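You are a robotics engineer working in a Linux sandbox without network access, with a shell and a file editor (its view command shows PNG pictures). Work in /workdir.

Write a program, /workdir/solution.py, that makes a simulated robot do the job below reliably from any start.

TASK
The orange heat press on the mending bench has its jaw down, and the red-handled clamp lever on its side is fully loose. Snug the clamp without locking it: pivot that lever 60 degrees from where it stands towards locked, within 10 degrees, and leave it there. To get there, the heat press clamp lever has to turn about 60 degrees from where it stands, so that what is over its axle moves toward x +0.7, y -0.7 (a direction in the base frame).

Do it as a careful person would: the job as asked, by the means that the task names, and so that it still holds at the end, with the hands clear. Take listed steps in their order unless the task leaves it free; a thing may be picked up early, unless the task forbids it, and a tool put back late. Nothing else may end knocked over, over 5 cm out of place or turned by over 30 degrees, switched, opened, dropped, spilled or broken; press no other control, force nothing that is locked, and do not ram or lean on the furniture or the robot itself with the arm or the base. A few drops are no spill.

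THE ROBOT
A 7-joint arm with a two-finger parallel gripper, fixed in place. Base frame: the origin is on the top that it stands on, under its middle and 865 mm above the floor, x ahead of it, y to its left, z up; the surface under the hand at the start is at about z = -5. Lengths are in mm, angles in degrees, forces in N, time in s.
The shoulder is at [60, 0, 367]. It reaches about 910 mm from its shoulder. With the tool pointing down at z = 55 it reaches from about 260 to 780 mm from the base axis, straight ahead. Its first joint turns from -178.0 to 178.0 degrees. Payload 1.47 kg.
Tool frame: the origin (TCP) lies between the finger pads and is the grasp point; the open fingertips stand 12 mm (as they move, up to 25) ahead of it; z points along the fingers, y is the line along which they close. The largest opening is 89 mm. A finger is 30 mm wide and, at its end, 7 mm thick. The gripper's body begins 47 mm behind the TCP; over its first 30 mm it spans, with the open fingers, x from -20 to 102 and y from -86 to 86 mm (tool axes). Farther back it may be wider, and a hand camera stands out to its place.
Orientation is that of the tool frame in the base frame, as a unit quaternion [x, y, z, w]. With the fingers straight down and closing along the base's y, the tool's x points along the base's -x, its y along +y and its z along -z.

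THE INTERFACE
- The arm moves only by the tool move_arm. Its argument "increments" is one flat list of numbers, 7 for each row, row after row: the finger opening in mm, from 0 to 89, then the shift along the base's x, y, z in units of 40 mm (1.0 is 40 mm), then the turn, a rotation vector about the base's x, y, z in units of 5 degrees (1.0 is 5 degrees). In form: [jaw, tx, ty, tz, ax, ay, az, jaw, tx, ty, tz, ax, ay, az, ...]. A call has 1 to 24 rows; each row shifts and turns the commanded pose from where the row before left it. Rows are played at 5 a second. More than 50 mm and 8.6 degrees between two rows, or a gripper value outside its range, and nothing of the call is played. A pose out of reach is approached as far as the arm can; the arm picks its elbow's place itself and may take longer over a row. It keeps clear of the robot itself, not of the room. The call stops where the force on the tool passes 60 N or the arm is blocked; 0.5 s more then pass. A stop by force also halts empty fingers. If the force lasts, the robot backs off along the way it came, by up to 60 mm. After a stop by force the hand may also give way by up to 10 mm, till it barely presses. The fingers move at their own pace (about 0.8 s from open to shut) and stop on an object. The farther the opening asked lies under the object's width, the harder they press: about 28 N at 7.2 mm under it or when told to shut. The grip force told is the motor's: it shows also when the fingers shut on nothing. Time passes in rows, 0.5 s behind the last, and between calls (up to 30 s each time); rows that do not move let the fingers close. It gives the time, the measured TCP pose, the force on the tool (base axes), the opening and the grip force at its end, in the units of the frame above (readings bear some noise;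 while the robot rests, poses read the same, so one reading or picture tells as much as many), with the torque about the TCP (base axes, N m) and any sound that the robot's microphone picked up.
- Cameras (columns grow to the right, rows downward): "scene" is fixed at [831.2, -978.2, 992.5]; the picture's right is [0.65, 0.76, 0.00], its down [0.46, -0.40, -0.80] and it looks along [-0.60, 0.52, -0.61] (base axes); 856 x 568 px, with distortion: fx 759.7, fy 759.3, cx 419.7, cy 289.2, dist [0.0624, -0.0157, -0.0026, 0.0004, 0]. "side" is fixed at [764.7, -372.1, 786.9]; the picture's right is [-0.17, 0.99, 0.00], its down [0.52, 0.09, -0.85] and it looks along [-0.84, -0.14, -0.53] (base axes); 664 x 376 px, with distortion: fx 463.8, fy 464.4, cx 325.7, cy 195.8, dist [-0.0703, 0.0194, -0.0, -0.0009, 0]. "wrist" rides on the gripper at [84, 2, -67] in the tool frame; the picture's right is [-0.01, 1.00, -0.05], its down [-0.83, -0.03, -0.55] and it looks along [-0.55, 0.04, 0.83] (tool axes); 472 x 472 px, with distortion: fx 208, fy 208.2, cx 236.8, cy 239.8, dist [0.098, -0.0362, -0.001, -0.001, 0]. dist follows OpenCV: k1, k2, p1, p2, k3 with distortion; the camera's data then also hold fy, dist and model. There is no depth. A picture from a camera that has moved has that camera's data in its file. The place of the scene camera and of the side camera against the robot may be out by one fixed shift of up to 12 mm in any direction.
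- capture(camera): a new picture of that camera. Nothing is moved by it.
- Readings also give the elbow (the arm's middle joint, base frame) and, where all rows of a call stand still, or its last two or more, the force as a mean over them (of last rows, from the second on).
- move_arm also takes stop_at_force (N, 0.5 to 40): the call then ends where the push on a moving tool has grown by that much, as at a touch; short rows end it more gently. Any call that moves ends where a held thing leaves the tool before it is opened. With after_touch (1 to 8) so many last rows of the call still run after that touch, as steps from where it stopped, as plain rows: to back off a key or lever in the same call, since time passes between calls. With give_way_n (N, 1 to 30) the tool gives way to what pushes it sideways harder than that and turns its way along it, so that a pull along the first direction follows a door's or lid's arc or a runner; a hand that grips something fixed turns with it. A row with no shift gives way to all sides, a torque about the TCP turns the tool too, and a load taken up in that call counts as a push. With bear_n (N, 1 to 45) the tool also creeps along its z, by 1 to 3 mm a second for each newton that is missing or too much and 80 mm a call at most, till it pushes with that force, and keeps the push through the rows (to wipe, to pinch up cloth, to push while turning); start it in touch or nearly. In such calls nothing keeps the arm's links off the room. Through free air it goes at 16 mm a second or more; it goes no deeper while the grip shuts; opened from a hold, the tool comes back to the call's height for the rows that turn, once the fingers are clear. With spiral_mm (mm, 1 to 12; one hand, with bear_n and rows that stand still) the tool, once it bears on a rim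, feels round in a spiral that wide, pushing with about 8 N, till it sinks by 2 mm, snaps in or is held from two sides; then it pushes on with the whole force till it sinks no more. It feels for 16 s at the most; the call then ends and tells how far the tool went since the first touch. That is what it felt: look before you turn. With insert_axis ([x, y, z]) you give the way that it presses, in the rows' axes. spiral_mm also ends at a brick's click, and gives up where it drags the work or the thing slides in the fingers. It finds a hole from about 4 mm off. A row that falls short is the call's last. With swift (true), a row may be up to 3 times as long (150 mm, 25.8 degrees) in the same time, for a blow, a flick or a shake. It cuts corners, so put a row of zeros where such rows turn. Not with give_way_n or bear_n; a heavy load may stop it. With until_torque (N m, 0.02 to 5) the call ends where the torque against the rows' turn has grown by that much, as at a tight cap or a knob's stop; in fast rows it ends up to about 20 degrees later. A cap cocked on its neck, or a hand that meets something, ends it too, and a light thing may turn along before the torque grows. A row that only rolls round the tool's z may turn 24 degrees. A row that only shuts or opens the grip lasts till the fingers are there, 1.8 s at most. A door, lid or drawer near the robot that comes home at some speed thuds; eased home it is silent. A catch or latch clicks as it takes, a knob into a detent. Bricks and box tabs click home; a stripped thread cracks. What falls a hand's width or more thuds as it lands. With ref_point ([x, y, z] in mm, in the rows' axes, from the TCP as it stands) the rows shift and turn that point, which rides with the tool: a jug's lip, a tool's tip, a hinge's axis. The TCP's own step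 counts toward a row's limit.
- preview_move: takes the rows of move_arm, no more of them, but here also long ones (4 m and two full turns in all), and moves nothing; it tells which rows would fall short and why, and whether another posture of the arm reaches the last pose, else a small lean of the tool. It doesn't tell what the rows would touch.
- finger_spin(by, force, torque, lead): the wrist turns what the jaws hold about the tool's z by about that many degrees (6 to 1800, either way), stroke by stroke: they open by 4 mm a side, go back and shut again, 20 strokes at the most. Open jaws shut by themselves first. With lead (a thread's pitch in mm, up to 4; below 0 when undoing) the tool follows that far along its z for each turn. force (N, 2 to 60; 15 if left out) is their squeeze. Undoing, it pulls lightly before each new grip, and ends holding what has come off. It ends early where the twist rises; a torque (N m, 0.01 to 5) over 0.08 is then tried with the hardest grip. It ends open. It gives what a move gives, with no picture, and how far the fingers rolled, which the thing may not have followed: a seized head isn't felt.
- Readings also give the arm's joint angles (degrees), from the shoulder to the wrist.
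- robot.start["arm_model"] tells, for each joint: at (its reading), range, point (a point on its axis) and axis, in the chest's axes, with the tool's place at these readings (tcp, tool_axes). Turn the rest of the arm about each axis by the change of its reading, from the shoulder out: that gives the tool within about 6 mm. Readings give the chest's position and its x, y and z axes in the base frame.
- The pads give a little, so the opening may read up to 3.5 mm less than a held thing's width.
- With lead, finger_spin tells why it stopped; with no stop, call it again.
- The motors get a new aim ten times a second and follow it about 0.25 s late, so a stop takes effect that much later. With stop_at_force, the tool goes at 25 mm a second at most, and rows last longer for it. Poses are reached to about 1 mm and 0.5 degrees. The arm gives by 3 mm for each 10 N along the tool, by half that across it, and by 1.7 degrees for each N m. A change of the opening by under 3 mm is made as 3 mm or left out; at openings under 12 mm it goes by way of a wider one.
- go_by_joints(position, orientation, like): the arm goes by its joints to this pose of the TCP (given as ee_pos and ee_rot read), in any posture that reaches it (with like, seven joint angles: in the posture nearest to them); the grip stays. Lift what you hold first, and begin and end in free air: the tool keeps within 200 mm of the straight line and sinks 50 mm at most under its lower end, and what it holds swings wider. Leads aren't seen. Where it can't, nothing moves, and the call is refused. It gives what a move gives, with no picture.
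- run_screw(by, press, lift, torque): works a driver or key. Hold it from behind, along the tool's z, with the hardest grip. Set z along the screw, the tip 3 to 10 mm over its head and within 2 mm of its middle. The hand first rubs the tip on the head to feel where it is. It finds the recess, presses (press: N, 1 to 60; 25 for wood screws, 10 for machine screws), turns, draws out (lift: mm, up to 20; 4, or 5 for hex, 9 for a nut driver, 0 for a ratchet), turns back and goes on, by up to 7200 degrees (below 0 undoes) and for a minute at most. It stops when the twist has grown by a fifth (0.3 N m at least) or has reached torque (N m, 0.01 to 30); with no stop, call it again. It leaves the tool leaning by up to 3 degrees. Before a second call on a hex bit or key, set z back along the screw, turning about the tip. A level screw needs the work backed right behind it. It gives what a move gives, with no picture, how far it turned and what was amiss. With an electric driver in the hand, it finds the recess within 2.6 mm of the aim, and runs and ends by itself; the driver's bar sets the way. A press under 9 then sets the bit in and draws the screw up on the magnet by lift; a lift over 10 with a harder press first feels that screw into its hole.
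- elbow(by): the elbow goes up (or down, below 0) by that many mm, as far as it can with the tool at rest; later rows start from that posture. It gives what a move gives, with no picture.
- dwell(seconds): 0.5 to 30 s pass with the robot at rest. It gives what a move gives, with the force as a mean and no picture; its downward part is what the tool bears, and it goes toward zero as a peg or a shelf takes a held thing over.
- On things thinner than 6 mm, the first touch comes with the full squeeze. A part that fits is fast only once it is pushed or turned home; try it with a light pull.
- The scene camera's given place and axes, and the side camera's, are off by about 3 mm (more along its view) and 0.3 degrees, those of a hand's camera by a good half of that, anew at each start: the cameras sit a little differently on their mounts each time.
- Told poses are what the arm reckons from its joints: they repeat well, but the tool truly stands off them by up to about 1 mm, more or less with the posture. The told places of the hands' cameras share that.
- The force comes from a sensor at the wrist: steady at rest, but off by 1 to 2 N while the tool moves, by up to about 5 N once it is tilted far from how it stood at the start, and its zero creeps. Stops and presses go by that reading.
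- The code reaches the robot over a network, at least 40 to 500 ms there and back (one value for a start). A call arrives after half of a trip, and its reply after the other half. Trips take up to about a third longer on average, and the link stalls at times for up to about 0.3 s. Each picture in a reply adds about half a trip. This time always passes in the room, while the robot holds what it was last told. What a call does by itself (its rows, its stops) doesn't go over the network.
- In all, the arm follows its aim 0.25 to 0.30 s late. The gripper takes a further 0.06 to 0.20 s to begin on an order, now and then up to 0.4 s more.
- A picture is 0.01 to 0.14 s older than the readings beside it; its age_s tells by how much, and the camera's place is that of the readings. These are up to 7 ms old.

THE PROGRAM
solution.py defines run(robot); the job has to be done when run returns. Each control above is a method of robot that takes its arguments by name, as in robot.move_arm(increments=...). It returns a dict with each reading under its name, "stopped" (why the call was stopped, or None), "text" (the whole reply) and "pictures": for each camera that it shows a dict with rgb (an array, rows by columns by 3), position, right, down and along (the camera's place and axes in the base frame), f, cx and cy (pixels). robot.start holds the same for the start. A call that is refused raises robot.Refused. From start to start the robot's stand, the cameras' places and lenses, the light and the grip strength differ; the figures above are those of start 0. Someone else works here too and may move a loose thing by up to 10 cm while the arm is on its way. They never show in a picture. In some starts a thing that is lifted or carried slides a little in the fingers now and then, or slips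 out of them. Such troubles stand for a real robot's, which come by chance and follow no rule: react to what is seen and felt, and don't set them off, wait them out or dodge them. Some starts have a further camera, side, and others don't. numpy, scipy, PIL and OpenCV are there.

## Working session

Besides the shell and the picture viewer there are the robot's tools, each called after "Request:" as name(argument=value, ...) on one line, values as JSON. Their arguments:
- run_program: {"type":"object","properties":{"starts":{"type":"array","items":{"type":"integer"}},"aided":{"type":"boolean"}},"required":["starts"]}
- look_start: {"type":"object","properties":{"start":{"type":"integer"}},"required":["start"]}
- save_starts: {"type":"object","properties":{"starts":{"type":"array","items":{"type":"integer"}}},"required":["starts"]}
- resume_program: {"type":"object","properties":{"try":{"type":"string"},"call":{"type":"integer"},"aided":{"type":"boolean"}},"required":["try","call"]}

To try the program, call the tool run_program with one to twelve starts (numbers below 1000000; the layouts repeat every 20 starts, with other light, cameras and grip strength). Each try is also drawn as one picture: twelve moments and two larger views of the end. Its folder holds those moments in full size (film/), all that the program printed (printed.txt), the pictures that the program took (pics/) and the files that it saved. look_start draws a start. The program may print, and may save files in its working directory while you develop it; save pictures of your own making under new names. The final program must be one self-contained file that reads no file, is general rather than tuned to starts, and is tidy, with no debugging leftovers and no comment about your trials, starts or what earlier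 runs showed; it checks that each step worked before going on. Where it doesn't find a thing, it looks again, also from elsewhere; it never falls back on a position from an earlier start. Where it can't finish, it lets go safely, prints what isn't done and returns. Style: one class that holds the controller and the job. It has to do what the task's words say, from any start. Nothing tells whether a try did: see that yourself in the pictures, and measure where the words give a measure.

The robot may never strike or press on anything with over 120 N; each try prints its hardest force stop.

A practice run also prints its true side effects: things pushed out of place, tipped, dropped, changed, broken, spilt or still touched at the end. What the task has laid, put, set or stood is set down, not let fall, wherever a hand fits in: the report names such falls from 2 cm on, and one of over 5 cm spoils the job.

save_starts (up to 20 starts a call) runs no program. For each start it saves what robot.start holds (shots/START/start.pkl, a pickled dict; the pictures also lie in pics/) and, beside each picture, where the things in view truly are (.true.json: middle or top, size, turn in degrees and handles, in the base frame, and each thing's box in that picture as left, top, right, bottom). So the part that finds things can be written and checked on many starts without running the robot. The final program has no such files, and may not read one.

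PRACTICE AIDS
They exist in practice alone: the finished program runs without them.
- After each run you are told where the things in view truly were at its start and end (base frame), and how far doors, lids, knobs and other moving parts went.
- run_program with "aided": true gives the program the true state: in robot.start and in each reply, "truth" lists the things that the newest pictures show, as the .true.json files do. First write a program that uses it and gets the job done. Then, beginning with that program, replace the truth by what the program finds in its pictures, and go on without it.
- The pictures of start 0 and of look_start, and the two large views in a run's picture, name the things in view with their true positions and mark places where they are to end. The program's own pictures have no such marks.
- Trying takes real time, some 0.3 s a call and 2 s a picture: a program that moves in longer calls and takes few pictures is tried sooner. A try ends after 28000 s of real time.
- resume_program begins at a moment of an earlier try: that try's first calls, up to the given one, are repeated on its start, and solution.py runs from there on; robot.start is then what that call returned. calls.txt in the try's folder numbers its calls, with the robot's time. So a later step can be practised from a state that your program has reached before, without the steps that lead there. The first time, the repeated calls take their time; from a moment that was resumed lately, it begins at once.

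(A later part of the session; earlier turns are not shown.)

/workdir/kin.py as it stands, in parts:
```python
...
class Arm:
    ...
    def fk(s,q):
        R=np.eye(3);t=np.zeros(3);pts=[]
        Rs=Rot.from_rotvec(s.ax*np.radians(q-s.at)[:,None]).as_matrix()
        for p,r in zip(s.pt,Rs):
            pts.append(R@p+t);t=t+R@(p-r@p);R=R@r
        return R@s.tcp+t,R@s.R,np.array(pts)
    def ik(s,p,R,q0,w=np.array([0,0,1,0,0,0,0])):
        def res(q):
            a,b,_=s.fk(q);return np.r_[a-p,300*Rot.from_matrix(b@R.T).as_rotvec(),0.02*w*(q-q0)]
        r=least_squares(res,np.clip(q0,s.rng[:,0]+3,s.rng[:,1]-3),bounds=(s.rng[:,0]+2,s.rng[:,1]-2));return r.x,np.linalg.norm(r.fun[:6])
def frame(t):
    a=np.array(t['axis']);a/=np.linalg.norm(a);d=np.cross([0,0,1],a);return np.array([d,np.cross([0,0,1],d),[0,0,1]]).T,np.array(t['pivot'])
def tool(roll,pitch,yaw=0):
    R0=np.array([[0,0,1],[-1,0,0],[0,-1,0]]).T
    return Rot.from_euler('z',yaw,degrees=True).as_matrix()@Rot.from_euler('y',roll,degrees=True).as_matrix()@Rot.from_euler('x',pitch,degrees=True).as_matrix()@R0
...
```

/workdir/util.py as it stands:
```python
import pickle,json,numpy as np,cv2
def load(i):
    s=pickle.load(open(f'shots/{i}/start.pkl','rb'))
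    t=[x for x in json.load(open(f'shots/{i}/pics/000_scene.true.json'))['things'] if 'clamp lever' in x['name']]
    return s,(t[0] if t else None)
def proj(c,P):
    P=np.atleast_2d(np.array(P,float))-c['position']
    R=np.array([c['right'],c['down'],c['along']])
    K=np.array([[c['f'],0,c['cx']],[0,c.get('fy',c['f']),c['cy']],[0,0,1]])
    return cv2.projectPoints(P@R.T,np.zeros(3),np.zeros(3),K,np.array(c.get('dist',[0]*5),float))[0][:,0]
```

```bash
cd /workdir; cat > k2.py <<'E'
from kin import *
F=np.diag([-1,-1,1.])
for i in [0,1,6,7,9]:
    st,t=load(i);arm=Arm(st);M,P=frame(t)
    az=np.degrees(np.arctan2(P[1],P[0]-60))
    for pitch in [45,60]:
      for roll,pos in [(0,[-40,100,230]),(0,[60,120,220]),(-24,[-60,60,185]),(-24,[-36,0,125]),(6,[31,0,126]),(36,[90,0,93]),(36,[130,70,150])]:
        q,e=arm.ik(P+M@pos,M@tool(roll,pitch)@F,np.array([az+20,20,0,100,-50,60,-60.]))
        pts=(arm.fk(q)[2]-P)@M
        print(i,pitch,roll,q,round(e,1),'elbow',pts[3],'wrist',pts[4],pts[6])
E
python3 k2.py; python3 -c "
import json,glob
for f in sorted(glob.glob('shots/*/pics/*.true.json')):
    t=json.load(open(f))['things']
    if len(t)>1: print(f,[(x['name'],x.get('now')) for x in t])
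"
```

```text
0 45 0 [-63.9  -4.8   0.  128.5 -55.7  53.3 -76.6] 0.0 elbow [-421.2  377.   542.4] wrist [-114.   262.1  417. ] [-40.  205.9 335.9]
0 45 0 [-57.1  12.3   0.  109.1 -53.1  59.2 -74.8] 0.0 elbow [-336.5  359.6  521. ] wrist [-13.4 280.4 408.6] [ 60.  225.9 325.9]
0 45 -24 [-80.6  -6.5  -0.  140.1 -87.8  22.9 -39.3] 0.0 elbow [-431.9  375.2  543. ] wrist [-191.9  192.9  363. ] [-103.1  165.9  281.8]
0 45 -24 [ -85.2   11.1   -0.   127.8 -105.2   20.3  -24.1] 0.0 elbow [-366.8  314.8  523.5] wrist [-155.4  125.4  316.7] [-79.1 105.9 221.8]
0 45 6 [-71.3  25.1   0.  106.4 -62.1  48.3 -76.8] 0.0 elbow [-295.   306.2  488.9] wrist [-23.1 162.3 319.5] [ 42.1 105.9 231.3]
0 45 36 [ -62.5   55.     0.    65.   -54.4   81.5 -104.9] 0.0 elbow [-191.7  298.1  370.8] wrist [125.  188.3 266.3] [152.3 105.9 178.7]
0 45 36 [ -54.9   57.3    0.    52.1  -51.    93.5 -109.1] 0.0 elbow [-177.6  331.8  360.1] wrist [164.1 262.1 319.2] [192.3 175.9 235.7]
0 60 0 [-68.7  -4.3   0.  123.9 -34.9  52.1 -95.5] 0.0 elbow [-419.4  373.5  542.1] wrist [-115.7  229.7  440.2] [-40.  174.9 359.7]
0 60 0 [-61.6  12.3   0.  104.9 -34.2  57.6 -90.9] 0.0 elbow [-338.9  351.   521. ] wrist [-16.1 244.4 433.2] [ 60.  194.9 349.7]
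0 60 -24 [-85.9  -7.1   0.  142.6 -45.3  10.6 -83.7] 0.0 elbow [-435.3  375.9  543.2] wrist [-217.7  176.2  353.4] [-112.8  134.9  303.5]
0 60 -24 [-92.1  11.4  -0.  129.5 -67.3   4.  -66.3] 0.0 elbow [-374.9  304.5  522.8] wrist [-192.8   96.9  306. ] [-88.8  74.9 243.5]
0 60 6 [-74.4  26.    0.  101.1 -39.4  48.5 -97.1] 0.0 elbow [-296.6  296.3  486.4] wrist [-22.2 131.5 341.8] [ 44.6  74.9 255. ]
0 60 36 [ -64.7   67.5    0.    38.1  -40.8   95.3 -117.3] 0.0 elbow [-176.   281.   309.4] wrist [150.7 153.7 291.5] [166.3  74.9 197.9]
0 60 36 [ -49.8   74.3  -42.9   22.9   -1.8  104.1 -127.4] 12.3 elbow [-160.4  318.4  288.3] wrist [177.7 237.9 338.4] [194.  149.1 254.4]
1 45 0 [ 34.1  -7.7   0.  130.5 -52.9  60.8 -71.3] 0.0 elbow [-436.6  314.9  542.4] wrist [-112.   257.2  421.7] [-39.9 205.9 335.9]
1 45 0 [ 38.9  10.8   0.  110.3 -50.9  65.1 -70.1] 0.0 elbow [-343.4  307.2  523.1] wrist [-11.4 276.2 412.8] [ 60.1 225.9 325.9]
1 45 -24 [ 18.4 -13.2   0.  146.4 -80.9  31.2 -38.2] 0.0 elbow [-463.3  323.9  542.3] wrist [-191.   192.2  363.9] [-103.   165.9  281.8]
1 45 -24 [ 11.1   4.4  -0.  136.2 -99.7  26.2 -22.9] 0.0 elbow [-386.4  276.2  533.1] wrist [-154.   124.9  317.7] [-79.  105.9 221.8]
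1 45 6 [ 23.8  20.9   0.  112.  -60.2  52.5 -71.8] 0.0 elbow [-305.4  263.6  500.1] wrist [-20.8 157.7 323.7] [ 42.1 105.9 231.3]
1 45 36 [ 31.2  50.9   0.   71.5 -51.9  84.3 -99.8] 0.0 elbow [-195.5  258.3  389.1] wrist [126.6 183.6 270.8] [152.3 105.9 178.6]
1 45 36 [  38.7   54.6    0.    56.   -48.5   97.  -104.5] 0.0 elbow [-181.1  291.3  371.7] wrist [165.1 258.  323.5] [192.3 175.9 235.6]
1 60 0 [ 28.1  -8.3   0.  127.2 -34.8  57.4 -87.9] 0.0 elbow [-440.1  314.4  542.5] wrist [-115.9  220.9  445.1] [-39.9 174.9 359.7]
1 60 0 [ 33.7   9.7   0.  107.5 -34.   61.5 -84.2] 0.0 elbow [-350.   298.7  525. ] wrist [-15.6 236.8 437.5] [ 60.1 194.9 349.7]
1 60 -24 [ 10.5 -14.6   0.  148.2 -50.8  16.5 -71.7] 0.0 elbow [-468.5  330.   541.8] wrist [-217.7  162.7  361.8] [-112.7  134.9  303.5]
1 60 -24 [  2.5   4.3  -0.  136.6 -75.    8.3 -53. ] 0.0 elbow [-393.8  267.6  533.3] wrist [-187.6   83.7  316.5] [-88.7  74.9 243.5]
1 60 6 [ 19.8  20.8   0.  108.  -39.7  50.5 -90.3] 0.0 elbow [-309.7  253.9  500.3] wrist [-22.2 123.7 346.3] [ 44.6  74.9 255. ]
1 60 36 [  28.2   58.3    0.    53.6  -38.5   93.7 -109.4] 0.0 elbow [-183.   240.8  354.1] wrist [150.2 145.3 297.8] [166.3  74.9 197.9]
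1 60 36 [  42.8   73.2  -38.5   22.9   -4.4  109.3 -122.4] 4.4 elbow [-157.7  277.   290.2] wrist [186.1 229.9 343.7] [201.8 146.  254.8]
6 45 0 [ 33.   -3.4   0.  126.3 -52.   63.  -69.3] 0.0 elbow [-438.5  294.5  544.6] wrist [-111.2  255.6  423.5] [-40.  205.9 335.9]
6 45 0 [ 36.9  15.2   0.  104.9 -49.9  67.4 -69.5] 0.0 elbow [-346.   292.3  518. ] wrist [-11.2 275.7 413.4] [ 60.  225.9 325.9]
6 45 -24 [ 19.   -9.7   0.  143.5 -79.1  34.7 -36.2] 0.0 elbow [-471.2  297.8  546.6] wrist [-189.7  191.1  365.9] [-103.1  165.9  281.8]
6 45 -24 [ 11.2   6.7  -0.  134.1 -95.9  29.1 -23.2] 0.0 elbow [-397.4  257.3  533.8] wrist [-154.5  125.1  317.4] [-79.1 105.9 221.8]
6 45 6 [ 22.4  24.1   0.  107.8 -58.3  55.  -71.5] 0.0 elbow [-313.5  248.8  495.1] wrist [-20.7 157.5 324.1] [ 42.1 105.9 231.4]
6 45 36 [  29.    56.3    0.    62.7  -50.6   88.  -101.3] 0.0 elbow [-205.2  247.8  367.8] wrist [126.1 185.1 269.5] [152.3 105.9 178.7]
6 45 36 [  36.4   64.9    0.    38.9  -48.6  103.1 -108.4] 0.0 elbow [-186.3  281.9  325.9] wrist [164.3 261.5 319.9] [192.3 175.9 235.7]
6 60 0 [ 27.   -4.5   0.  123.5 -34.7  58.9 -85. ] 0.0 elbow [-444.6  292.1  545.2] wrist [-115.8  217.7  447.1] [-40.  174.9 359.7]
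6 60 0 [ 31.8  13.8   0.  102.5 -33.6  63.5 -82.6] 0.0 elbow [-353.6  282.   521. ] wrist [-15.4 235.  438.6] [ 60.  194.9 349.7]
6 60 -24 [ 10.6 -11.7   0.  145.2 -53.9  19.2 -65.2] 0.0 elbow [-480.1  302.4  546.6] wrist [-216.5  155.8  366.8] [-112.8  134.9  303.5]
6 60 -24 [  2.6   6.1  -0.  134.6 -74.6  11.1 -49.8] 0.0 elbow [-406.9  248.3  534.8] wrist [-186.    80.9  319.1] [-88.8  74.9 243.5]
6 60 6 [ 18.4  23.8   0.  104.  -38.8  52.8 -88.8] 0.0 elbow [-318.5  238.   495.9] wrist [-22.2 122.1 347.3] [ 44.6  74.9 255. ]
6 60 36 [  26.1   67.5    0.    38.   -38.   100.2 -111.7] 0.0 elbow [-190.7  230.3  312.6] wrist [150.2 147.8 296.1] [166.3  74.9 197.9]
6 60 36 [  40.5   73.9  -41.2   22.9   -1.3  108.2 -121.2] 20.5 elbow [-180.4  268.2  292.3] wrist [165.1 232.3 343.5] [185.2 149.4 254.5]
7 45 0 [ 75.5  -7.1   0.  130.4 -52.6  61.8 -69.8] 0.0 elbow [-436.8  302.6  546.3] wrist [-111.3  255.9  423. ] [-40.  205.9 336. ]
7 45 0 [ 79.8  11.5   0.  109.9 -50.6  65.9 -69. ] 0.0 elbow [-343.   297.5  525.8] wrist [-10.9 275.2 413.7] [ 60.  225.9 326. ]
7 45 -24 [ 60.3 -13.    0.  146.8 -80.5  32.8 -36.7] 0.0 elbow [-466.2  310.8  546.4] wrist [-190.   191.4  365.3] [-103.1  165.9  281.8]
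7 45 -24 [ 52.6   4.4  -0.  136.9 -99.   27.6 -21.8] 0.0 elbow [-388.5  266.3  537.2] wrist [-153.1  124.6  318.5] [-79.1 105.9 221.8]
7 45 6 [ 64.8  21.2   0.  112.2 -59.9  53.2 -70.7] 0.0 elbow [-306.2  254.7  503.4] wrist [-20.2 156.7 324.7] [ 42.1 105.9 231.4]
7 45 36 [ 71.8  51.5   0.   71.2 -51.3  84.9 -99.1] 0.0 elbow [-196.3  251.   390.7] wrist [126.9 182.9 271.4] [152.3 105.9 178.7]
7 45 36 [  79.3   55.7    0.    54.7  -48.1   97.9 -104. ] 0.0 elbow [-181.7  284.1  370.8] wrist [165.3 257.5 324. ] [192.3 175.9 235.7]
7 60 0 [ 69.4  -8.    0.  127.4 -34.9  57.8 -86.1] 0.0 elbow [-441.9  302.2  546.6] wrist [-115.8  218.9  446.3] [-40.  174.9 359.8]
7 60 0 [ 74.6  10.1   0.  107.4 -34.   61.9 -82.8] 0.0 elbow [-350.6  288.6  528.3] wrist [-15.3 235.1 438.5] [ 60.  194.9 349.8]
7 60 -24 [ 51.9 -14.7   0.  148.6 -52.9  17.4 -68.1] 0.0 elbow [-472.7  317.4  545.8] wrist [-217.1  158.8  364.5] [-112.8  134.9  303.5]
7 60 -24 [ 43.6   4.1  -0.  137.  -77.2   9.2 -49.4] 0.0 elbow [-396.3  257.6  537.6] wrist [-185.7   80.6  319.3] [-88.8  74.9 243.5]
7 60 6 [ 60.7  20.9   0.  108.4 -39.8  50.8 -88.8] 0.0 elbow [-311.3  244.9  504.1] wrist [-22.1 122.  347.2] [ 44.6  74.9 255. ]
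7 60 36 [  68.8   58.7    0.    53.6  -38.    94.  -108.5] 0.0 elbow [-184.4  233.4  356.7] wrist [150.3 144.2 298.5] [166.3  74.9 198. ]
7 60 36 [  83.3   73.5  -38.6   22.9   -3.9  109.6 -121.4] 5.3 elbow [-160.2  270.   292.8] wrist [184.7 228.9 344.6] [200.8 146.1 254.8]
9 45 0 [-41.6 -52.4  -0.  166.1 -49.8  47.2 -98.7] 0.0 elbow [-388.1  493.   463.3] wrist [-115.1  282.6  396.4] [-40.  205.9 335.9]
9 45 0 [-26.  -29.5   0.  152.  -55.3  52.9 -78.7] 0.0 elbow [-320.8  407.7  523.9] wrist [-14.4 283.9 405.1] [ 60.  225.9 325.9]
9 45 -24 [ -78.1  -44.7   -0.4  179.   -50.8   -6.1 -101.5] 0.0 elbow [-276.3  533.   488.2] wrist [-194.6  245.2  304.3] [-103.1  165.9  281.8]
9 45 -24 [ -68.4  -12.6   -0.   150.2 -160.     7.8   14.6] 0.0 elbow [-235.1  382.4  540.4] wrist [-110.6  122.5  339.7] [-79.1 105.9 221.8]
9 45 6 [-49.7  -5.9   0.  146.4 -79.9  33.8 -70.3] 0.0 elbow [-214.1  355.   539.8] wrist [-20.  156.4 325. ] [ 42.1 105.9 231.3]
9 45 36 [-32.7  18.4   0.  124.1 -65.8  64.  -88.4] 0.0 elbow [-104.8  302.6  504.5] wrist [132. 173. 280.] [152.3 105.9 178.7]
9 45 36 [-21.3  13.2   0.  120.8 -55.9  74.8 -92.3] 0.0 elbow [-116.7  335.8  516.2] wrist [169.9 246.7 334. ] [192.3 175.9 235.7]
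9 60 0 [ -47.4  -46.8   -0.   158.7  -28.3   50.  -118.4] 0.0 elbow [-358.6  492.9  481.9] wrist [-106.8  254.7  425.6] [-40.  174.9 359.7]
9 60 0 [-32.7 -28.3  -0.  147.3 -34.4  51.  -99. ] 0.0 elbow [-310.9  415.3  525.8] wrist [-15.  253.7 427.8] [ 60.  194.9 349.7]
9 60 -24 [ -65.   -45.7   -0.   173.5   14.6   15.1 -157.4] 0.0 elbow [-313.5  522.3  485.1] wrist [-159.4  244.1  336.3] [-112.7  134.9  303.5]
9 60 -24 [-86.4  -7.5  -0.  152.5 -91.7 -16.4 -68.9] 0.0 elbow [-227.8  357.1  540.3] wrist [-193.2   99.7  303.9] [-88.7  74.9 243.5]
9 60 6 [ -52.6   -5.2    0.   142.7  -48.7   32.  -100.4] 0.0 elbow [-212.7  351.7  539.5] wrist [-21.6 135.3 339.5] [ 44.6  74.9 255. ]
9 60 36 [ -35.6   21.     0.   115.4  -48.7   67.1 -102.1] 0.0 elbow [-98.2 290.1 497.6] wrist [150.9 137.2 303.1] [166.3  74.9 197.9]
9 60 36 [ -25.2   16.4    0.   111.5  -41.6   78.5 -102.6] 0.0 elbow [-105.4  322.7  509.2] wrist [190.8 207.8 359.7] [206.3 144.9 254.9]
shots/10/pics/000_scene.true.json [('heat press clamp lever', 100.0), ('thread tension dial', 90.0), ('coat button', None), ('presser foot lever', 0.2), ('purple button drawer', 0.0), ('green button drawer', 0.0), ('brass button drawer', 0.0), ('shirt button', None), ('tiny button drawer', 0.0), ('pink button drawer', 0.0), ('iron-on patch', None), ('coat button', None), ('blue button drawer', 0.0), ('heat press dial', 0.0), ('iron-on patch', None), ('shuttle cover', -0.0)]
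shots/10/pics/000_side.true.json [('heat press clamp lever', 100.0), ('thread tension dial', 90.0), ('coat button', None), ('presser foot lever', 0.2), ('purple button drawer', 0.0), ('green button drawer', 0.0), ('brass button drawer', 0.0), ('shirt button', None), ('tiny button drawer', 0.0), ('pink button drawer', 0.0), ('iron-on patch', None), ('coat button', None), ('blue button drawer', 0.0), ('heat press dial', 0.0), ('iron-on patch', None), ('shuttle cover', -0.0)]
shots/10/pics/000_wrist.true.json [('heat press clamp lever', 100.0), ('thread tension dial', 90.0), ('coat button', None), ('presser foot lever', 0.2), ('purple button drawer', 0.0), ('green button drawer', 0.0), ('brass button drawer', 0.0), ('shirt button', None), ('tiny button drawer', 0.0), ('pink button drawer', 0.0), ('iron-on patch', None), ('coat button', None), ('blue button drawer', 0.0), ('heat press dial', 0.0), ('iron-on patch', None), ('shuttle cover', -0.0)]
shots/11/pics/000_scene.true.json [('heat press clamp lever', 100.0), ('thread tension dial', 90.0), ('presser foot lever', 0.2), ('coat button', None), ('purple button drawer', 0.0), ('green button drawer', 0.0), ('coat button', None), ('brass button drawer', 0.0), ('thread spool', None), ('shuttle cover', -0.0), ('tiny button drawer', 0.0), ('iron-on patch', None), ('iron-on patch', None), ('pink button drawer', 0.0), ('blue button drawer', 0.0), ('heat press dial', 0.0)]
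shots/11/pics/000_side.true.json [('heat press clamp lever', 100.0), ('thread tension dial', 90.0), ('presser foot lever', 0.2), ('coat button', None), ('purple button drawer', 0.0), ('green button drawer', 0.0), ('coat button', None), ('brass button drawer', 0.0), ('thread spool', None), ('shuttle cover', -0.0), ('tiny button drawer', 0.0), ('iron-on patch', None), ('iron-on patch', None), ('pink button drawer', 0.0), ('blue button drawer', 0.0), ('heat press dial', 0.0)]
shots/11/pics/000_wrist.true.json [('heat press clamp lever', 100.0), ('thread tension dial', 90.0), ('presser foot lever', 0.2), ('coat button', None), ('purple button drawer', 0.0), ('green button drawer', 0.0), ('coat button', None), ('brass button drawer', 0.0), ('thread spool', None), ('shuttle cover', -0.0), ('tiny button drawer', 0.0), ('iron-on patch', None), ('iron-on patch', None), ('pink button drawer', 0.0), ('blue button drawer', 0.0), ('heat press dial', 0.0)]
shots/13/pics/000_scene.true.json [('heat press clamp lever', 100.0), ('thread spool', None), ('thread spool', None), ('thread spool', None), ('thread spool', None), ('thread spool', None), ('thread spool', None), ('thread spool', None), ('thread spool', None), ('thread spool', None), ('thread spool', None), ('thread spool', None), ('thread spool', None), ('thread spool', None), ('bobbin winder', 0.0), ('thread spool', None)]
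shots/13/pics/000_side.true.json [('heat press clamp lever', 100.0), ('thread spool', None), ('thread spool', None), ('thread spool', None), ('thread spool', None), ('thread spool', None), ('thread spool', None), ('thread spool', None), ('thread spool', None), ('thread spool', None), ('thread spool', None), ('thread spool', None), ('thread spool', None), ('thread spool', None), ('bobbin winder', 0.0), ('thread spool', None)]
shots/13/pics/000_wrist.true.json [('heat press clamp lever', 100.0), ('thread spool', None), ('thread spool', None), ('thread spool', None), ('thread spool', None), ('thread spool', None), ('thread spool', None), ('thread spool', None), ('thread spool', None), ('thread spool', None), ('thread spool', None), ('thread spool', None), ('thread spool', None), ('thread spool', None), ('bobbin winder', 0.0), ('thread spool', None)]
shots/14/pics/000_scene.true.json [('heat press clamp lever', 100.0), ('brass button drawer', 0.0), ('purple button drawer', 0.0), ('tiny button drawer', 0.0), ('green button drawer', 0.0), ('thread tension dial', 90.0), ('coat button', None), ('coat button drawer', 0.0), ('pink button drawer', 0.0), ('thread spool', None), ('thread spool', None), ('odd button drawer', 0.0), ('presser foot lever', 0.2), ('blue button drawer', 0.0), ('thread spool', None), ('thread spool', None)]
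shots/14/pics/000_side.true.json [('heat press clamp lever', 100.0), ('brass button drawer', 0.0), ('purple button drawer', 0.0), ('tiny button drawer', 0.0), ('green button drawer', 0.0), ('thread tension dial', 90.0), ('coat button', None), ('coat button drawer', 0.0), ('pink button drawer', 0.0), ('thread spool', None), ('thread spool', None), ('odd button drawer', 0.0), ('presser foot lever', 0.2), ('blue button drawer', 0.0), ('thread spool', None), ('thread spool', None)]
shots/14/pics/000_wrist.true.json [('heat press clamp lever', 100.0), ('brass button drawer', 0.0), ('purple button drawer', 0.0), ('tiny button drawer', 0.0), ('green button drawer', 0.0), ('thread tension dial', 90.0), ('coat button', None), ('coat button drawer', 0.0), ('pink button drawer', 0.0), ('thread spool', None), ('thread spool', None), ('odd button drawer', 0.0), ('presser foot lever', 0.2), ('blue button drawer', 0.0), ('thread spool', None), ('thread spool', None)]
shots/16/pics/000_scene.true.json [('heat press clamp lever', 100.0), ('thread spool', None), ('thread spool', None), ('thread spool', None), ('thread spool', None), ('thread spool', None), ('thread spool', None), ('thread spool', None), ('thread spool', None), ('thread spool', None), ('thread spool', None), ('thread spool', None), ('bobbin winder', 0.0), ('thread spool', None), ('thread tension dial', 90.0), ('thread spool', None)]
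shots/16/pics/000_side.true.json [('heat press clamp lever', 100.0), ('thread spool', None), ('thread spool', None), ('thread spool', None), ('thread spool', None), ('thread spool', None), ('thread spool', None), ('thread spool', None), ('thread spool', None), ('thread spool', None), ('thread spool', None), ('thread spool', None), ('bobbin winder', 0.0), ('thread spool', None), ('thread tension dial', 90.0), ('thread spool', None)]
shots/16/pics/000_wrist.true.json [('heat press clamp lever', 100.0), ('thread spool', None), ('thread spool', None), ('thread spool', None), ('thread spool', None), ('thread spool', None), ('thread spool', None), ('thread spool', None), ('thread spool', None), ('thread spool', None), ('thread spool', None), ('thread spool', None), ('bobbin winder', 0.0), ('thread spool', None), ('thread tension dial', 90.0), ('thread spool', None)]
shots/17/pics/000_scene.true.json [('heat press clamp lever', 100.0), ('thread spool', None), ('thread spool', None), ('thread spool', None), ('thread spool', None), ('thread spool', None), ('thread spool', None), ('thread spool', None), ('purple button drawer', 0.0), ('brass button drawer', 0.0), ('thread spool', None), ('thread spool', None), ('thread spool', None), ('shirt button', None), ('thread spool', None), ('green button drawer', 0.0)]
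shots/17/pics/000_side.true.json [('heat press clamp lever', 100.0), ('thread spool', None), ('thread spool', None), ('thread spool', None), ('thread spool', None), ('thread spool', None), ('thread spool', None), ('thread spool', None), ('purple button drawer', 0.0), ('brass button drawer', 0.0), ('thread spool', None), ('thread spool', None), ('thread spool', None), ('shirt button', None), ('thread spool', None), ('green button drawer', 0.0)]
shots/17/pics/000_wrist.true.json [('heat press clamp lever', 100.0), ('thread spool', None), ('thread spool', None), ('thread spool', None), ('thread spool', None), ('thread spool', None), ('thread spool', None), ('thread spool', None), ('purple button drawer', 0.0), ('brass button drawer', 0.0), ('thread spool', None), ('thread spool', None), ('thread spool', None), ('shirt button', None), ('thread spool', None), ('green button drawer', 0.0)]
shots/18/pics/000_scene.true.json [('heat press clamp lever', 100.0), ('thread tension dial', 90.0), ('thread spool', None), ('coat button', None), ('thread spool', None), ('thread spool', None), ('coat button', None), ('purple button drawer', 0.0), ('presser foot lever', 0.2), ('green button drawer', 0.0), ('thread spool', None), ('brass button drawer', 0.0), ('bobbin winder', 0.0), ('coat button', None), ('thread spool', None), ('shirt button', None)]
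shots/18/pics/000_side.true.json [('heat press clamp lever', 100.0), ('thread tension dial', 90.0), ('thread spool', None), ('coat button', None), ('thread spool', None), ('thread spool', None), ('coat button', None), ('purple button drawer', 0.0), ('presser foot lever', 0.2), ('green button drawer', 0.0), ('thread spool', None), ('brass button drawer', 0.0), ('bobbin winder', 0.0), ('coat button', None), ('thread spool', None), ('shirt button', None)]
shots/18/pics/000_wrist.true.json [('heat press clamp lever', 100.0), ('thread tension dial', 90.0), ('thread spool', None), ('coat button', None), ('thread spool', None), ('thread spool', None), ('coat button', None), ('purple button drawer', 0.0), ('presser foot lever', 0.2), ('green button drawer', 0.0), ('thread spool', None), ('brass button drawer', 0.0), ('bobbin winder', 0.0), ('coat button', None), ('thread spool', None), ('shirt button', None)]
shots/2/pics/000_scene.true.json [('heat press clamp lever', 100.0), ('thread tension dial', 90.0), ('thread spool', None), ('bobbin winder', 0.0), ('presser foot lever', 0.2), ('coat button', None), ('purple button drawer', 0.0), ('brass button drawer', 0.0), ('green button drawer', 0.0), ('tiny button drawer', 0.0)]
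shots/2/pics/000_side.true.json [('heat press clamp lever', 100.0), ('thread tension dial', 90.0), ('thread spool', None), ('bobbin winder', 0.0), ('presser foot lever', 0.2), ('coat button', None), ('purple button drawer', 0.0), ('brass button drawer', 0.0), ('green button drawer', 0.0), ('tiny button drawer', 0.0)]
shots/2/pics/000_wrist.true.json [('heat press clamp lever', 100.0), ('thread tension dial', 90.0), ('thread spool', None), ('bobbin winder', 0.0), ('presser foot lever', 0.2), ('coat button', None), ('purple button drawer', 0.0), ('brass button drawer', 0.0), ('green button drawer', 0.0), ('tiny button drawer', 0.0)]
shots/3/pics/000_scene.true.json [('heat press clamp lever', 100.0), ('thread tension dial', 90.0), ('brass button drawer', 0.0), ('purple button drawer', 0.0), ('tiny button drawer', 0.0), ('green button drawer', 0.0), ('presser foot lever', 0.2)]
shots/3/pics/000_side.true.json [('heat press clamp lever', 100.0), ('thread tension dial', 90.0), ('brass button drawer', 0.0), ('purple button drawer', 0.0), ('tiny button drawer', 0.0), ('green button drawer', 0.0), ('presser foot lever', 0.2)]
shots/3/pics/000_wrist.true.json [('heat press clamp lever', 100.0), ('thread tension dial', 90.0), ('brass button drawer', 0.0), ('purple button drawer', 0.0), ('tiny button drawer', 0.0), ('green button drawer', 0.0), ('presser foot lever', 0.2)]
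shots/4/pics/000_scene.true.json [('heat press clamp lever', 100.0), ('thread tension dial', 90.0), ('purple button drawer', -0.0), ('coat button', None), ('green button drawer', 0.0), ('presser foot lever', 0.2), ('iron-on patch', None), ('brass button drawer', 0.0), ('shirt button', None)]
shots/4/pics/000_side.true.json [('heat press clamp lever', 100.0), ('thread tension dial', 90.0), ('purple button drawer', -0.0), ('coat button', None), ('green button drawer', 0.0), ('presser foot lever', 0.2), ('iron-on patch', None), ('brass button drawer', 0.0), ('shirt button', None)]
shots/4/pics/000_wrist.true.json [('heat press clamp lever', 100.0), ('thread tension dial', 90.0), ('purple button drawer', -0.0), ('coat button', None), ('green button drawer', 0.0), ('presser foot lever', 0.2), ('iron-on patch', None), ('brass button drawer', 0.0), ('shirt button', None)]
shots/6/pics/000_scene.true.json [('heat press clamp lever', 100.0), ('thread spool', None), ('thread spool', None), ('thread spool', None), ('thread spool', None), ('thread spool', None), ('thread spool', None), ('thread spool', None), ('thread spool', None), ('thread spool', None), ('bobbin winder', 0.0), ('thread spool', None), ('thread spool', None), ('thread spool', None), ('thread spool', None), ('thread spool', None)]
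shots/6/pics/000_side.true.json [('heat press clamp lever', 100.0), ('thread spool', None), ('thread spool', None), ('thread spool', None), ('thread spool', None), ('thread spool', None), ('thread spool', None), ('thread spool', None), ('thread spool', None), ('thread spool', None), ('bobbin winder', 0.0), ('thread spool', None), ('thread spool', None), ('thread spool', None), ('thread spool', None), ('thread spool', None)]
shots/6/pics/000_wrist.true.json [('heat press clamp lever', 100.0), ('thread spool', None), ('thread spool', None), ('thread spool', None), ('thread spool', None), ('thread spool', None), ('thread spool', None), ('thread spool', None), ('thread spool', None), ('thread spool', None), ('bobbin winder', 0.0), ('thread spool', None), ('thread spool', None), ('thread spool', None), ('thread spool', None), ('thread spool', None)]
shots/7/pics/000_scene.true.json [('heat press clamp lever', 100.0), ('iron-on patch', None), ('iron-on patch', None), ('thread tension dial', 90.0), ('heat press dial', 0.0)]
shots/7/pics/000_side.true.json [('heat press clamp lever', 100.0), ('iron-on patch', None), ('iron-on patch', None), ('thread tension dial', 90.0), ('heat press dial', 0.0)]
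shots/7/pics/000_wrist.true.json [('heat press clamp lever', 100.0), ('iron-on patch', None), ('iron-on patch', None), ('thread tension dial', 90.0), ('heat press dial', 0.0)]
shots/8/pics/000_scene.true.json [('heat press clamp lever', 100.0), ('thread tension dial', 90.0), ('thread spool', None), ('bobbin winder', 0.0), ('thread spool', None), ('thread spool', None), ('thread spool', None), ('presser foot lever', 0.2), ('thread spool', None), ('thread spool', None), ('thread spool', None), ('thread spool', None), ('thread spool', None), ('thread spool', None), ('needle bar', -0.0), ('thread spool', None)]
shots/8/pics/000_side.true.json [('heat press clamp lever', 100.0), ('thread tension dial', 90.0), ('thread spool', None), ('bobbin winder', 0.0), ('thread spool', None), ('thread spool', None), ('thread spool', None), ('presser foot lever', 0.2), ('thread spool', None), ('thread spool', None), ('thread spool', None), ('thread spool', None), ('thread spool', None), ('thread spool', None), ('needle bar', -0.0), ('thread spool', None)]
shots/8/pics/000_wrist.true.json [('heat press clamp lever', 100.0), ('thread tension dial', 90.0), ('thread spool', None), ('bobbin winder', 0.0), ('thread spool', None), ('thread spool', None), ('thread spool', None), ('presser foot lever', 0.2), ('thread spool', None), ('thread spool', None), ('thread spool', None), ('thread spool', None), ('thread spool', None), ('thread spool', None), ('needle bar', -0.0), ('thread spool', None)]
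shots/9/pics/000_scene.true.json [('heat press clamp lever', 100.0), ('thread spool', None), ('thread spool', None), ('thread spool', None), ('thread spool', None), ('thread spool', None), ('thread spool', None), ('thread spool', None), ('thread spool', None), ('thread spool', None), ('thread tension dial', 90.0), ('purple button drawer', 0.0), ('thread spool', None), ('brass button drawer', 0.0), ('green button drawer', 0.0), ('shirt button', None)]
shots/9/pics/000_side.true.json [('heat press clamp lever', 100.0), ('thread spool', None), ('thread spool', None), ('thread spool', None), ('thread spool', None), ('thread spool', None), ('thread spool', None), ('thread spool', None), ('thread spool', None), ('thread spool', None), ('thread tension dial', 90.0), ('purple button drawer', 0.0), ('thread spool', None), ('brass button drawer', 0.0), ('green button drawer', 0.0), ('shirt button', None)]
shots/9/pics/000_wrist.true.json [('heat press clamp lever', 100.0), ('thread spool', None), ('thread spool', None), ('thread spool', None), ('thread spool', None), ('thread spool', None), ('thread spool', None), ('thread spool', None), ('thread spool', None), ('thread spool', None), ('thread tension dial', 90.0), ('purple button drawer', 0.0), ('thread spool', None), ('brass button drawer', 0.0), ('green button drawer', 0.0), ('shirt button', None)]
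```

```bash
cd /workdir; cat > solution.py <<'E'
import pickle, numpy as np
from scipy.spatial.transform import Rotation as Rot
from scipy.optimize import least_squares
np.set_printoptions(suppress=True,precision=1,linewidth=200)
def tool(roll,pitch,yaw=0):
    R0=np.array([[0,0,-1],[1,0,0],[0,-1,0]]).T
    return Rot.from_euler('xyz',[pitch,roll,yaw],degrees=True).as_matrix()@R0
class Job:
    def __init__(s,robot):
        s.r=robot;s.last=robot.start;s.log=[('start',robot.start)]
    def pose(s): return np.array(s.last['ee_pos']),Rot.from_quat(s.last['ee_rot']).as_matrix()
    def note(s,tag,rep):
        s.log.append((tag,rep))
        if 'ee_pos' in rep: s.last=rep
        print(tag,rep.get('stopped'),rep.get('time'),rep.get('ee_pos'),'F',rep.get('wrist_force'),rep.get('ft_torque'),rep.get('grip_width'),rep.get('finger_force'),rep.get('joint angles'),list(rep.get('pictures') or []),[t['now'] for t in rep.get('truth',[]) if 'clamp lever' in t['name']])
    def path(s,poses,jaw,tag='',step=30,turn=6,**kw):
        p,R=s.pose();rows=[]
        for p2,R2 in poses:
            rv=Rot.from_matrix(R2@R.T).as_rotvec(degrees=True)
            n=int(max(1,np.ceil(np.linalg.norm(p2-p)/step),np.ceil(np.linalg.norm(rv)/turn)))
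            rows+=[[jaw,*((p2-p)/n/40),*(rv/n/5)]]*n;p,R=p2,R2
        for k in range(0,len(rows),24):
            s.note(tag,s.r.move_arm(increments=[float(x) for r in rows[k:k+24] for x in r],**kw))
    def cap(s,tag,cam='wrist'): s.note(tag,s.r.capture(camera=cam))
    def run(s):
        t=[t for t in s.last['truth'] if 'clamp lever' in t['name']][0]
        a=np.array(t['axis']);a/=np.linalg.norm(a);d=np.cross([0,0,1],a);M=np.array([d,np.cross([0,0,1],d),[0,0,1]]).T;P=np.array(t['pivot'])
        p,R=s.pose();r=np.hypot(*p[:2]);q=p.copy();q[:2]*=min(1,340/r);q[2]=max(p[2],450)
        s.path([(q,R)],89,'in')
        print(s.last['text'])
        az=np.degrees(np.arctan2(P[1],P[0]-60))
        s.note('joints',s.r.go_by_joints(position=list(P+M@[-30,130,220]),orientation=list(Rot.from_matrix(M@tool(0,60)).as_quat()),like=[az+20,0,0,125,-35,55,-90]))
        print(s.last['text'])
        s.cap('v0');print(s.last['text'])
        for k,(pos,o) in enumerate([([60,70,170],(0,55,-35)),([-90,70,170],(0,50,25)),([-30,60,150],(0,50,0))]):
            s.path([(P+M@pos,M@tool(*o))],89,'m');s.cap(f'v{k+1}')
        G=P+M@[-36,0,125];RG=M@tool(-24,35)
        s.path([(G-60*RG[:,2],RG)],60,'pre');s.cap('pre')
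        s.path([(G,RG)],60,'app',step=10,stop_at_force=8);s.cap('at')
        s.path([(G,RG)],0,'shut');s.path([(G,RG)]*3,0,'shut');s.cap('held')
        for a0 in range(0,60,15):
            ps=[]
            for a in np.arange(a0+2.5,a0+15.1,2.5):
                Q=Rot.from_rotvec(M[:,1]*a,degrees=True).as_matrix();ps.append((P+Q@(G-P),Q@RG))
            s.path(ps,0,'turn');print(M.T@s.last['wrist_force'],M.T@s.last['ft_torque']*1000)
        s.cap('turned')
        p,R=s.pose();s.path([(p,R)],60,'open');s.cap('open')
        s.path([(p-70*R[:,2],R)],60,'back');s.cap('back')
        s.path([(P+M@[60,100,180],M@tool(0,55))],89,'m');s.cap('end');s.cap('end','scene')
def run(robot):
    j=Job(robot)
    try: j.run()
    finally: pickle.dump(j.log,open('log.pkl','wb'))
E
cp solution.py aided1.py
```

```text
(no output)
```

Request:
run_program(starts=[0,9], aided=true)

```text
start 0: the program ran to its end; ended at 36 s after 28 calls; force stops 0; side effects: none; picture: runs/002_start0/film.png
truly, at the start (base frame, mm): heat press clamp lever middle [102.0, -572.0, 208.0], turned to 100.0 degrees (shut 0.0, open 100.0)
truly, at the end (base frame, mm): heat press clamp lever middle [166.0, -633.0, 183.0], turned to 38.5 degrees (shut 0.0, open 100.0); heat press lid middle [193.0, -714.0, 88.0], turned to -0.2 degrees (shut 0.0, open 62.0); heat press dial middle [234.0, -561.0, 26.0], turned to 0.0 degrees (shut 0.0, open 200.0); green button drawer middle [-9.0, -699.0, 363.0], slid to 0.0 (shut 0.0, open 110.0); blue button drawer middle [103.0, -806.0, 363.0], slid to 0.0 (shut 0.0, open 110.0); purple button drawer middle [-9.0, -699.0, 448.0], slid to 0.0 (shut 0.0, open 110.0); pink button drawer middle [103.0, -806.0, 448.0], slid to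 0.0 (shut 0.0, open 110.0); presser foot lever middle [-46.0, -500.0, 158.0], slid to 0.2 (shut 0.0, open 15.0); heat press middle [176.0, -710.0, 64.0], turned 137.0 degrees; denim offcut middle [343.0, -550.0, -3.0], its own corners [[444.0, -548.0, -4.0], [343.0, -454.0, -3.0], [247.0, -552.0, -4.0], [347.0, -645.0, -2.0]], 100% lying open; heat press switch middle [355.0, -680.0, 26.0], turned to -10.0 degrees (shut -10.0, open 10.0); iron-on patch middle [241.0, -429.0, -4.0], turned 67.0 degrees; iron-on patch middle [179.0, -439.0, -4.0], turned 79.0 degrees; needle bar middle [-62.0, -460.0, 124.0], slid to -0.0 (shut 0.0, open 14.0); coat button middle [236.0, -912.0, 347.0], turned 149.0 degrees; red button drawer middle [216.0, -912.0, 363.0], slid to 0.0 (shut 0.0, open 110.0)
truly, parts that move: heat press clamp lever turns from 0 (shut) to 100 (open) degrees: 100 at the start, 38.5 to 100 on the way, 38.5 at the end; thread tension dial turns from 0 (shut) to 180 (open) degrees: 90 at the start, 90 to 90 on the way, 90 at the end; presser foot lever slides from 0 (shut) to 15 (open) mm: 0.2 at the start, 0.2 to 0.2 on the way, 0.2 at the end; green button drawer slides from 0 (shut) to 110 (open) mm: 0 at the start, 0 to 0 on the way, 0 at the end; purple button drawer slides from 0 (shut) to 110 (open) mm: 0 at the start, 0 to 0 on the way, 0 at the end; heat press dial turns from 0 (shut) to 200 (open) degrees: 0 at the start, 0 to 0 on the way, 0 at the end; blue button drawer slides from 0 (shut) to 110 (open) mm: 0 at the start, 0 to 0 on the way, 0 at the end; heat press lid turns from 0 (shut) to 62 (open) degrees: -0 at the start, -0.2 to -0 on the way, -0.2 at the end
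None None None None None ['wrist'] [100.0]
m None 13.8 [138.5, -524.0, 270.9] F [-0.1, 0.3, 0.5] [-0.01, -0.06, 0.03] 88.8 0.1 [-64.0, 7.0, -7.8, 126.5, -57.1, 41.0, -75.3] [] [100.0]
v3 None None None F None None None None None ['wrist'] [100.0]
pre None 15.7 [116.9, -517.7, 277.3] F [0.3, 0.7, 0.7] [0.03, -0.03, 0.0] 59.9 0.1 [-63.2, 1.2, -11.4, 138.1, -102.9, 36.2, -19.6] [] [100.0]
pre None None None F None None None None None ['wrist'] [100.0]
app None 18.9 [92.0, -563.5, 245.5] F [0.0, 0.6, 0.4] [-0.01, -0.03, 0.05] 59.9 0.0 [-66.2, 12.4, -14.0, 129.4, -110.5, 31.7, -13.2] [] [100.0]
at None None None F None None None None None ['wrist'] [100.0]
shut None 21.3 [92.5, -563.3, 245.5] F [-0.5, 1.5, 0.4] [0.28, 0.37, -0.08] 21.9 27.3 [-66.1, 12.4, -14.1, 129.0, -107.5, 31.3, -16.4] [] [100.0]
shut None 22.6 [92.6, -562.9, 245.7] F [-1.6, 3.8, -0.5] [0.61, 0.82, -0.06] 21.9 27.4 [-66.0, 12.3, -14.1, 129.4, -110.1, 31.7, -13.7] [] [100.0]
held None None None F None None None None None ['wrist'] [100.0]
turn None 24.8 [114.7, -583.6, 250.5] F [-4.8, 9.1, -0.4] [0.77, 0.56, 0.06] 21.3 27.2 [-65.9, 17.1, -9.2, 121.5, -88.0, 38.8, -43.2] [] [86.4]
[-9.7  3.3 -0.4] [174.9 935.9  60. ]
turn None 26.7 [141.1, -608.7, 247.4] F [-4.7, 13.7, 0.9] [0.78, 0.96, 0.09] 21.3 28.2 [-63.3, 26.3, -6.1, 108.6, -73.6, 51.3, -65.4] [] [70.2]
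[-12.8   6.7   0.9] [ -92.6 1233.5   90. ]
turn None 28.6 [164.3, -630.3, 235.5] F [-6.2, 13.9, 1.6] [0.89, 0.9, 0.13] 21.9 28.2 [-61.3, 37.0, -4.3, 94.2, -66.2, 62.6, -82.0] [] [55.2]
[-14.1   5.8   1.6] [  28.6 1265.4  130. ]
turn None 30.4 [185.7, -650.5, 214.2] F [-6.0, 15.0, 2.1] [0.63, 0.94, 0.62] 22.4 27.9 [-58.7, 51.6, -4.0, 75.0, -62.2, 75.7, -97.5] [] [39.3]
[-14.7   6.8   2.1] [-187.9 1115.9  620. ]
turned None None None F None None None None None ['wrist'] [39.2]
open None 31.9 [189.5, -654.7, 215.9] F [-0.5, 1.8, 0.9] [-0.07, -0.16, 0.25] 59.9 0.0 [-59.2, 50.9, -3.7, 75.4, -62.0, 73.8, -96.0] [] [38.5]
open None None None F None None None None None ['wrist'] [38.5]
back None 33.4 [242.5, -625.6, 246.9] F [-0.6, 1.7, 0.3] [-0.09, -0.09, 0.24] 59.9 0.1 [-53.5, 50.5, -2.8, 71.5, -59.3, 82.8, -98.8] [] [38.5]
back None None None F None None None None None ['wrist'] [38.5]
m None 35.8 [231.1, -555.9, 301.1] F [0.0, 0.1, 0.9] [0.04, -0.06, 0.0] 88.8 0.1 [-64.7, 15.7, 2.1, 108.1, -43.9, 52.6, -82.8] [] [38.5]
end None None None F None None None None None ['wrist'] [38.5]
end None None None F None None None None None ['scene'] [38.5]

start 9: the program crashed; ended at 2 s after 2 calls; force stops 0; side effects: none; picture: runs/002_start9/film.png
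truly, at the start (base frame, mm): heat press clamp lever middle [240.0, -384.0, 211.0], turned to 100.0 degrees (shut 0.0, open 100.0); thread spool middle [-31.0, -612.0, 463.0], turned 174.0 degrees; thread spool middle [6.0, -617.0, 463.0], turned 174.0 degrees; thread spool middle [42.0, -621.0, 463.0], turned 177.0 degrees; thread spool middle [-13.0, -615.0, 553.0], turned 176.0 degrees; thread spool middle [85.0, -625.0, 463.0], turned 174.0 degrees; thread spool middle [36.0, -621.0, 553.0], turned 172.0 degrees; thread spool middle [80.0, -623.0, 553.0], turned -174.0 degrees; thread spool middle [-165.0, -603.0, 463.0], turned 172.0 degrees; thread spool middle [-160.0, -425.0, 293.0], turned 86.0 degrees; thread tension dial middle [-32.0, -357.0, 233.0], turned to 90.0 degrees (shut 0.0, open 180.0); purple button drawer middle [234.0, -553.0, 451.0], slid to 0.0 (shut 0.0, open 110.0); thread spool middle [-219.0, -598.0, 463.0], turned 170.0 degrees; brass button drawer middle [234.0, -553.0, 536.0], slid to 0.0 (shut 0.0, open 110.0); green button drawer middle [234.0, -553.0, 366.0], slid to 0.0 (shut 0.0, open 110.0); shirt button middle [226.0, -600.0, 350.0], turned 177.0 degrees
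truly, at the end (base frame, mm): heat press clamp lever middle [240.0, -384.0, 211.0], turned to 100.0 degrees (shut 0.0, open 100.0); thread tension dial middle [-32.0, -357.0, 233.0], turned to 90.0 degrees (shut 0.0, open 180.0); thread spool middle [-160.0, -425.0, 293.0], turned 86.0 degrees; thread spool middle [-31.0, -612.0, 463.0], turned 174.0 degrees; thread spool middle [-70.0, -609.0, 463.0], turned -176.0 degrees; thread spool middle [6.0, -617.0, 463.0], turned 174.0 degrees; thread spool middle [42.0, -621.0, 463.0], turned 177.0 degrees; thread spool middle [-109.0, -606.0, 463.0], turned 179.0 degrees; thread spool middle [-13.0, -615.0, 553.0], turned 176.0 degrees; bobbin winder middle [-237.0, -371.0, 275.0], slid to 0.0 (shut 0.0, open 14.0); thread spool middle [85.0, -625.0, 463.0], turned 174.0 degrees; thread spool middle [36.0, -621.0, 553.0], turned 172.0 degrees; thread spool middle [80.0, -623.0, 553.0], turned -174.0 degrees; presser foot lever middle [80.0, -421.0, 161.0], slid to 0.2 (shut 0.0, open 15.0); purple button drawer middle [234.0, -553.0, 451.0], slid to 0.0 (shut 0.0, open 110.0); brass button drawer middle [234.0, -553.0, 536.0], slid to 0.0 (shut 0.0, open 110.0)
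truly, parts that move: heat press clamp lever turns from 0 (shut) to 100 (open) degrees: 100 at the start, 100 to 100 on the way, 100 at the end; thread tension dial turns from 0 (shut) to 180 (open) degrees: 90 at the start, 90 to 90 on the way, 90 at the end; purple button drawer slides from 0 (shut) to 110 (open) mm: 0 at the start, 0 to 0 on the way, 0 at the end; brass button drawer slides from 0 (shut) to 110 (open) mm: 0 at the start, 0 to 0 on the way, 0 at the end; green button drawer slides from 0 (shut) to 110 (open) mm: 0 at the start, 0 to 0 on the way, 0 at the end; bobbin winder slides from 0 (shut) to 14 (open) mm: 0 at the start, 0 to 0 on the way, 0 at the end; presser foot lever slides from 0 (shut) to 15 (open) mm: 0.2 at the start, 0.2 to 0.2 on the way, 0.2 at the end
in None 1.6 [-1.9, -340.0, 452.2] F [0.5, -0.4, 0.3] [0.07, 0.08, 0.0] 88.9 0.0 [-99.3, -25.5, -0.8, 120.9, -0.3, 84.6, 80.0] [] [100.0]
time: 1.6
ee_pos: [-1.9, -340.0, 452.2]
ee_rot: [0.0, 1.0, 0.0, 0.0]
wrist_force: [0.5, -0.4, 0.3]
ft_torque: [0.07, 0.08, 0.0]
grip_width: 88.9
finger_force: 0.0
joint angles: [-99.3, -25.5, -0.8, 120.9, -0.3, 84.6, 80.0]
elbow: [72.0, 78.0, 653.9]
joints allow a turn about the tool's z of: [130.0, -330.0]
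chest position: [-0.1, 0.0, 366.9]
chest axes: [[1.0, 0.0, 0.0], [0.0, 1.0, 0.0], [0.0, 0.0, 1.0]]
Traceback (most recent call last):
  File "solution.py", line 52, in run
    try: j.run()
         ~~~~~^^
  File "solution.py", line 32, in run
    s.note('joints',s.r.go_by_joints(position=list(P+M@[-30,130,220]),orientation=list(Rot.from_matrix(M@tool(0,60)).as_quat()),like=[az+20,0,0,125,-35,55,-90]))
                    ~~~~~~~~~~~~~~~~^^^^^^^^^^^^^^^^^^^^^^^^^^^^^^^^^^^^^^^^^^^^^^^^^^^^^^^^^^^^^^^^^^^^^^^^^^^^^^^^^^^^^^^^^^^^^^^^^^^^^^^^^^^^^^^^^^^^^^^^^^^^
Refused: it found no way there; nothing moved
```

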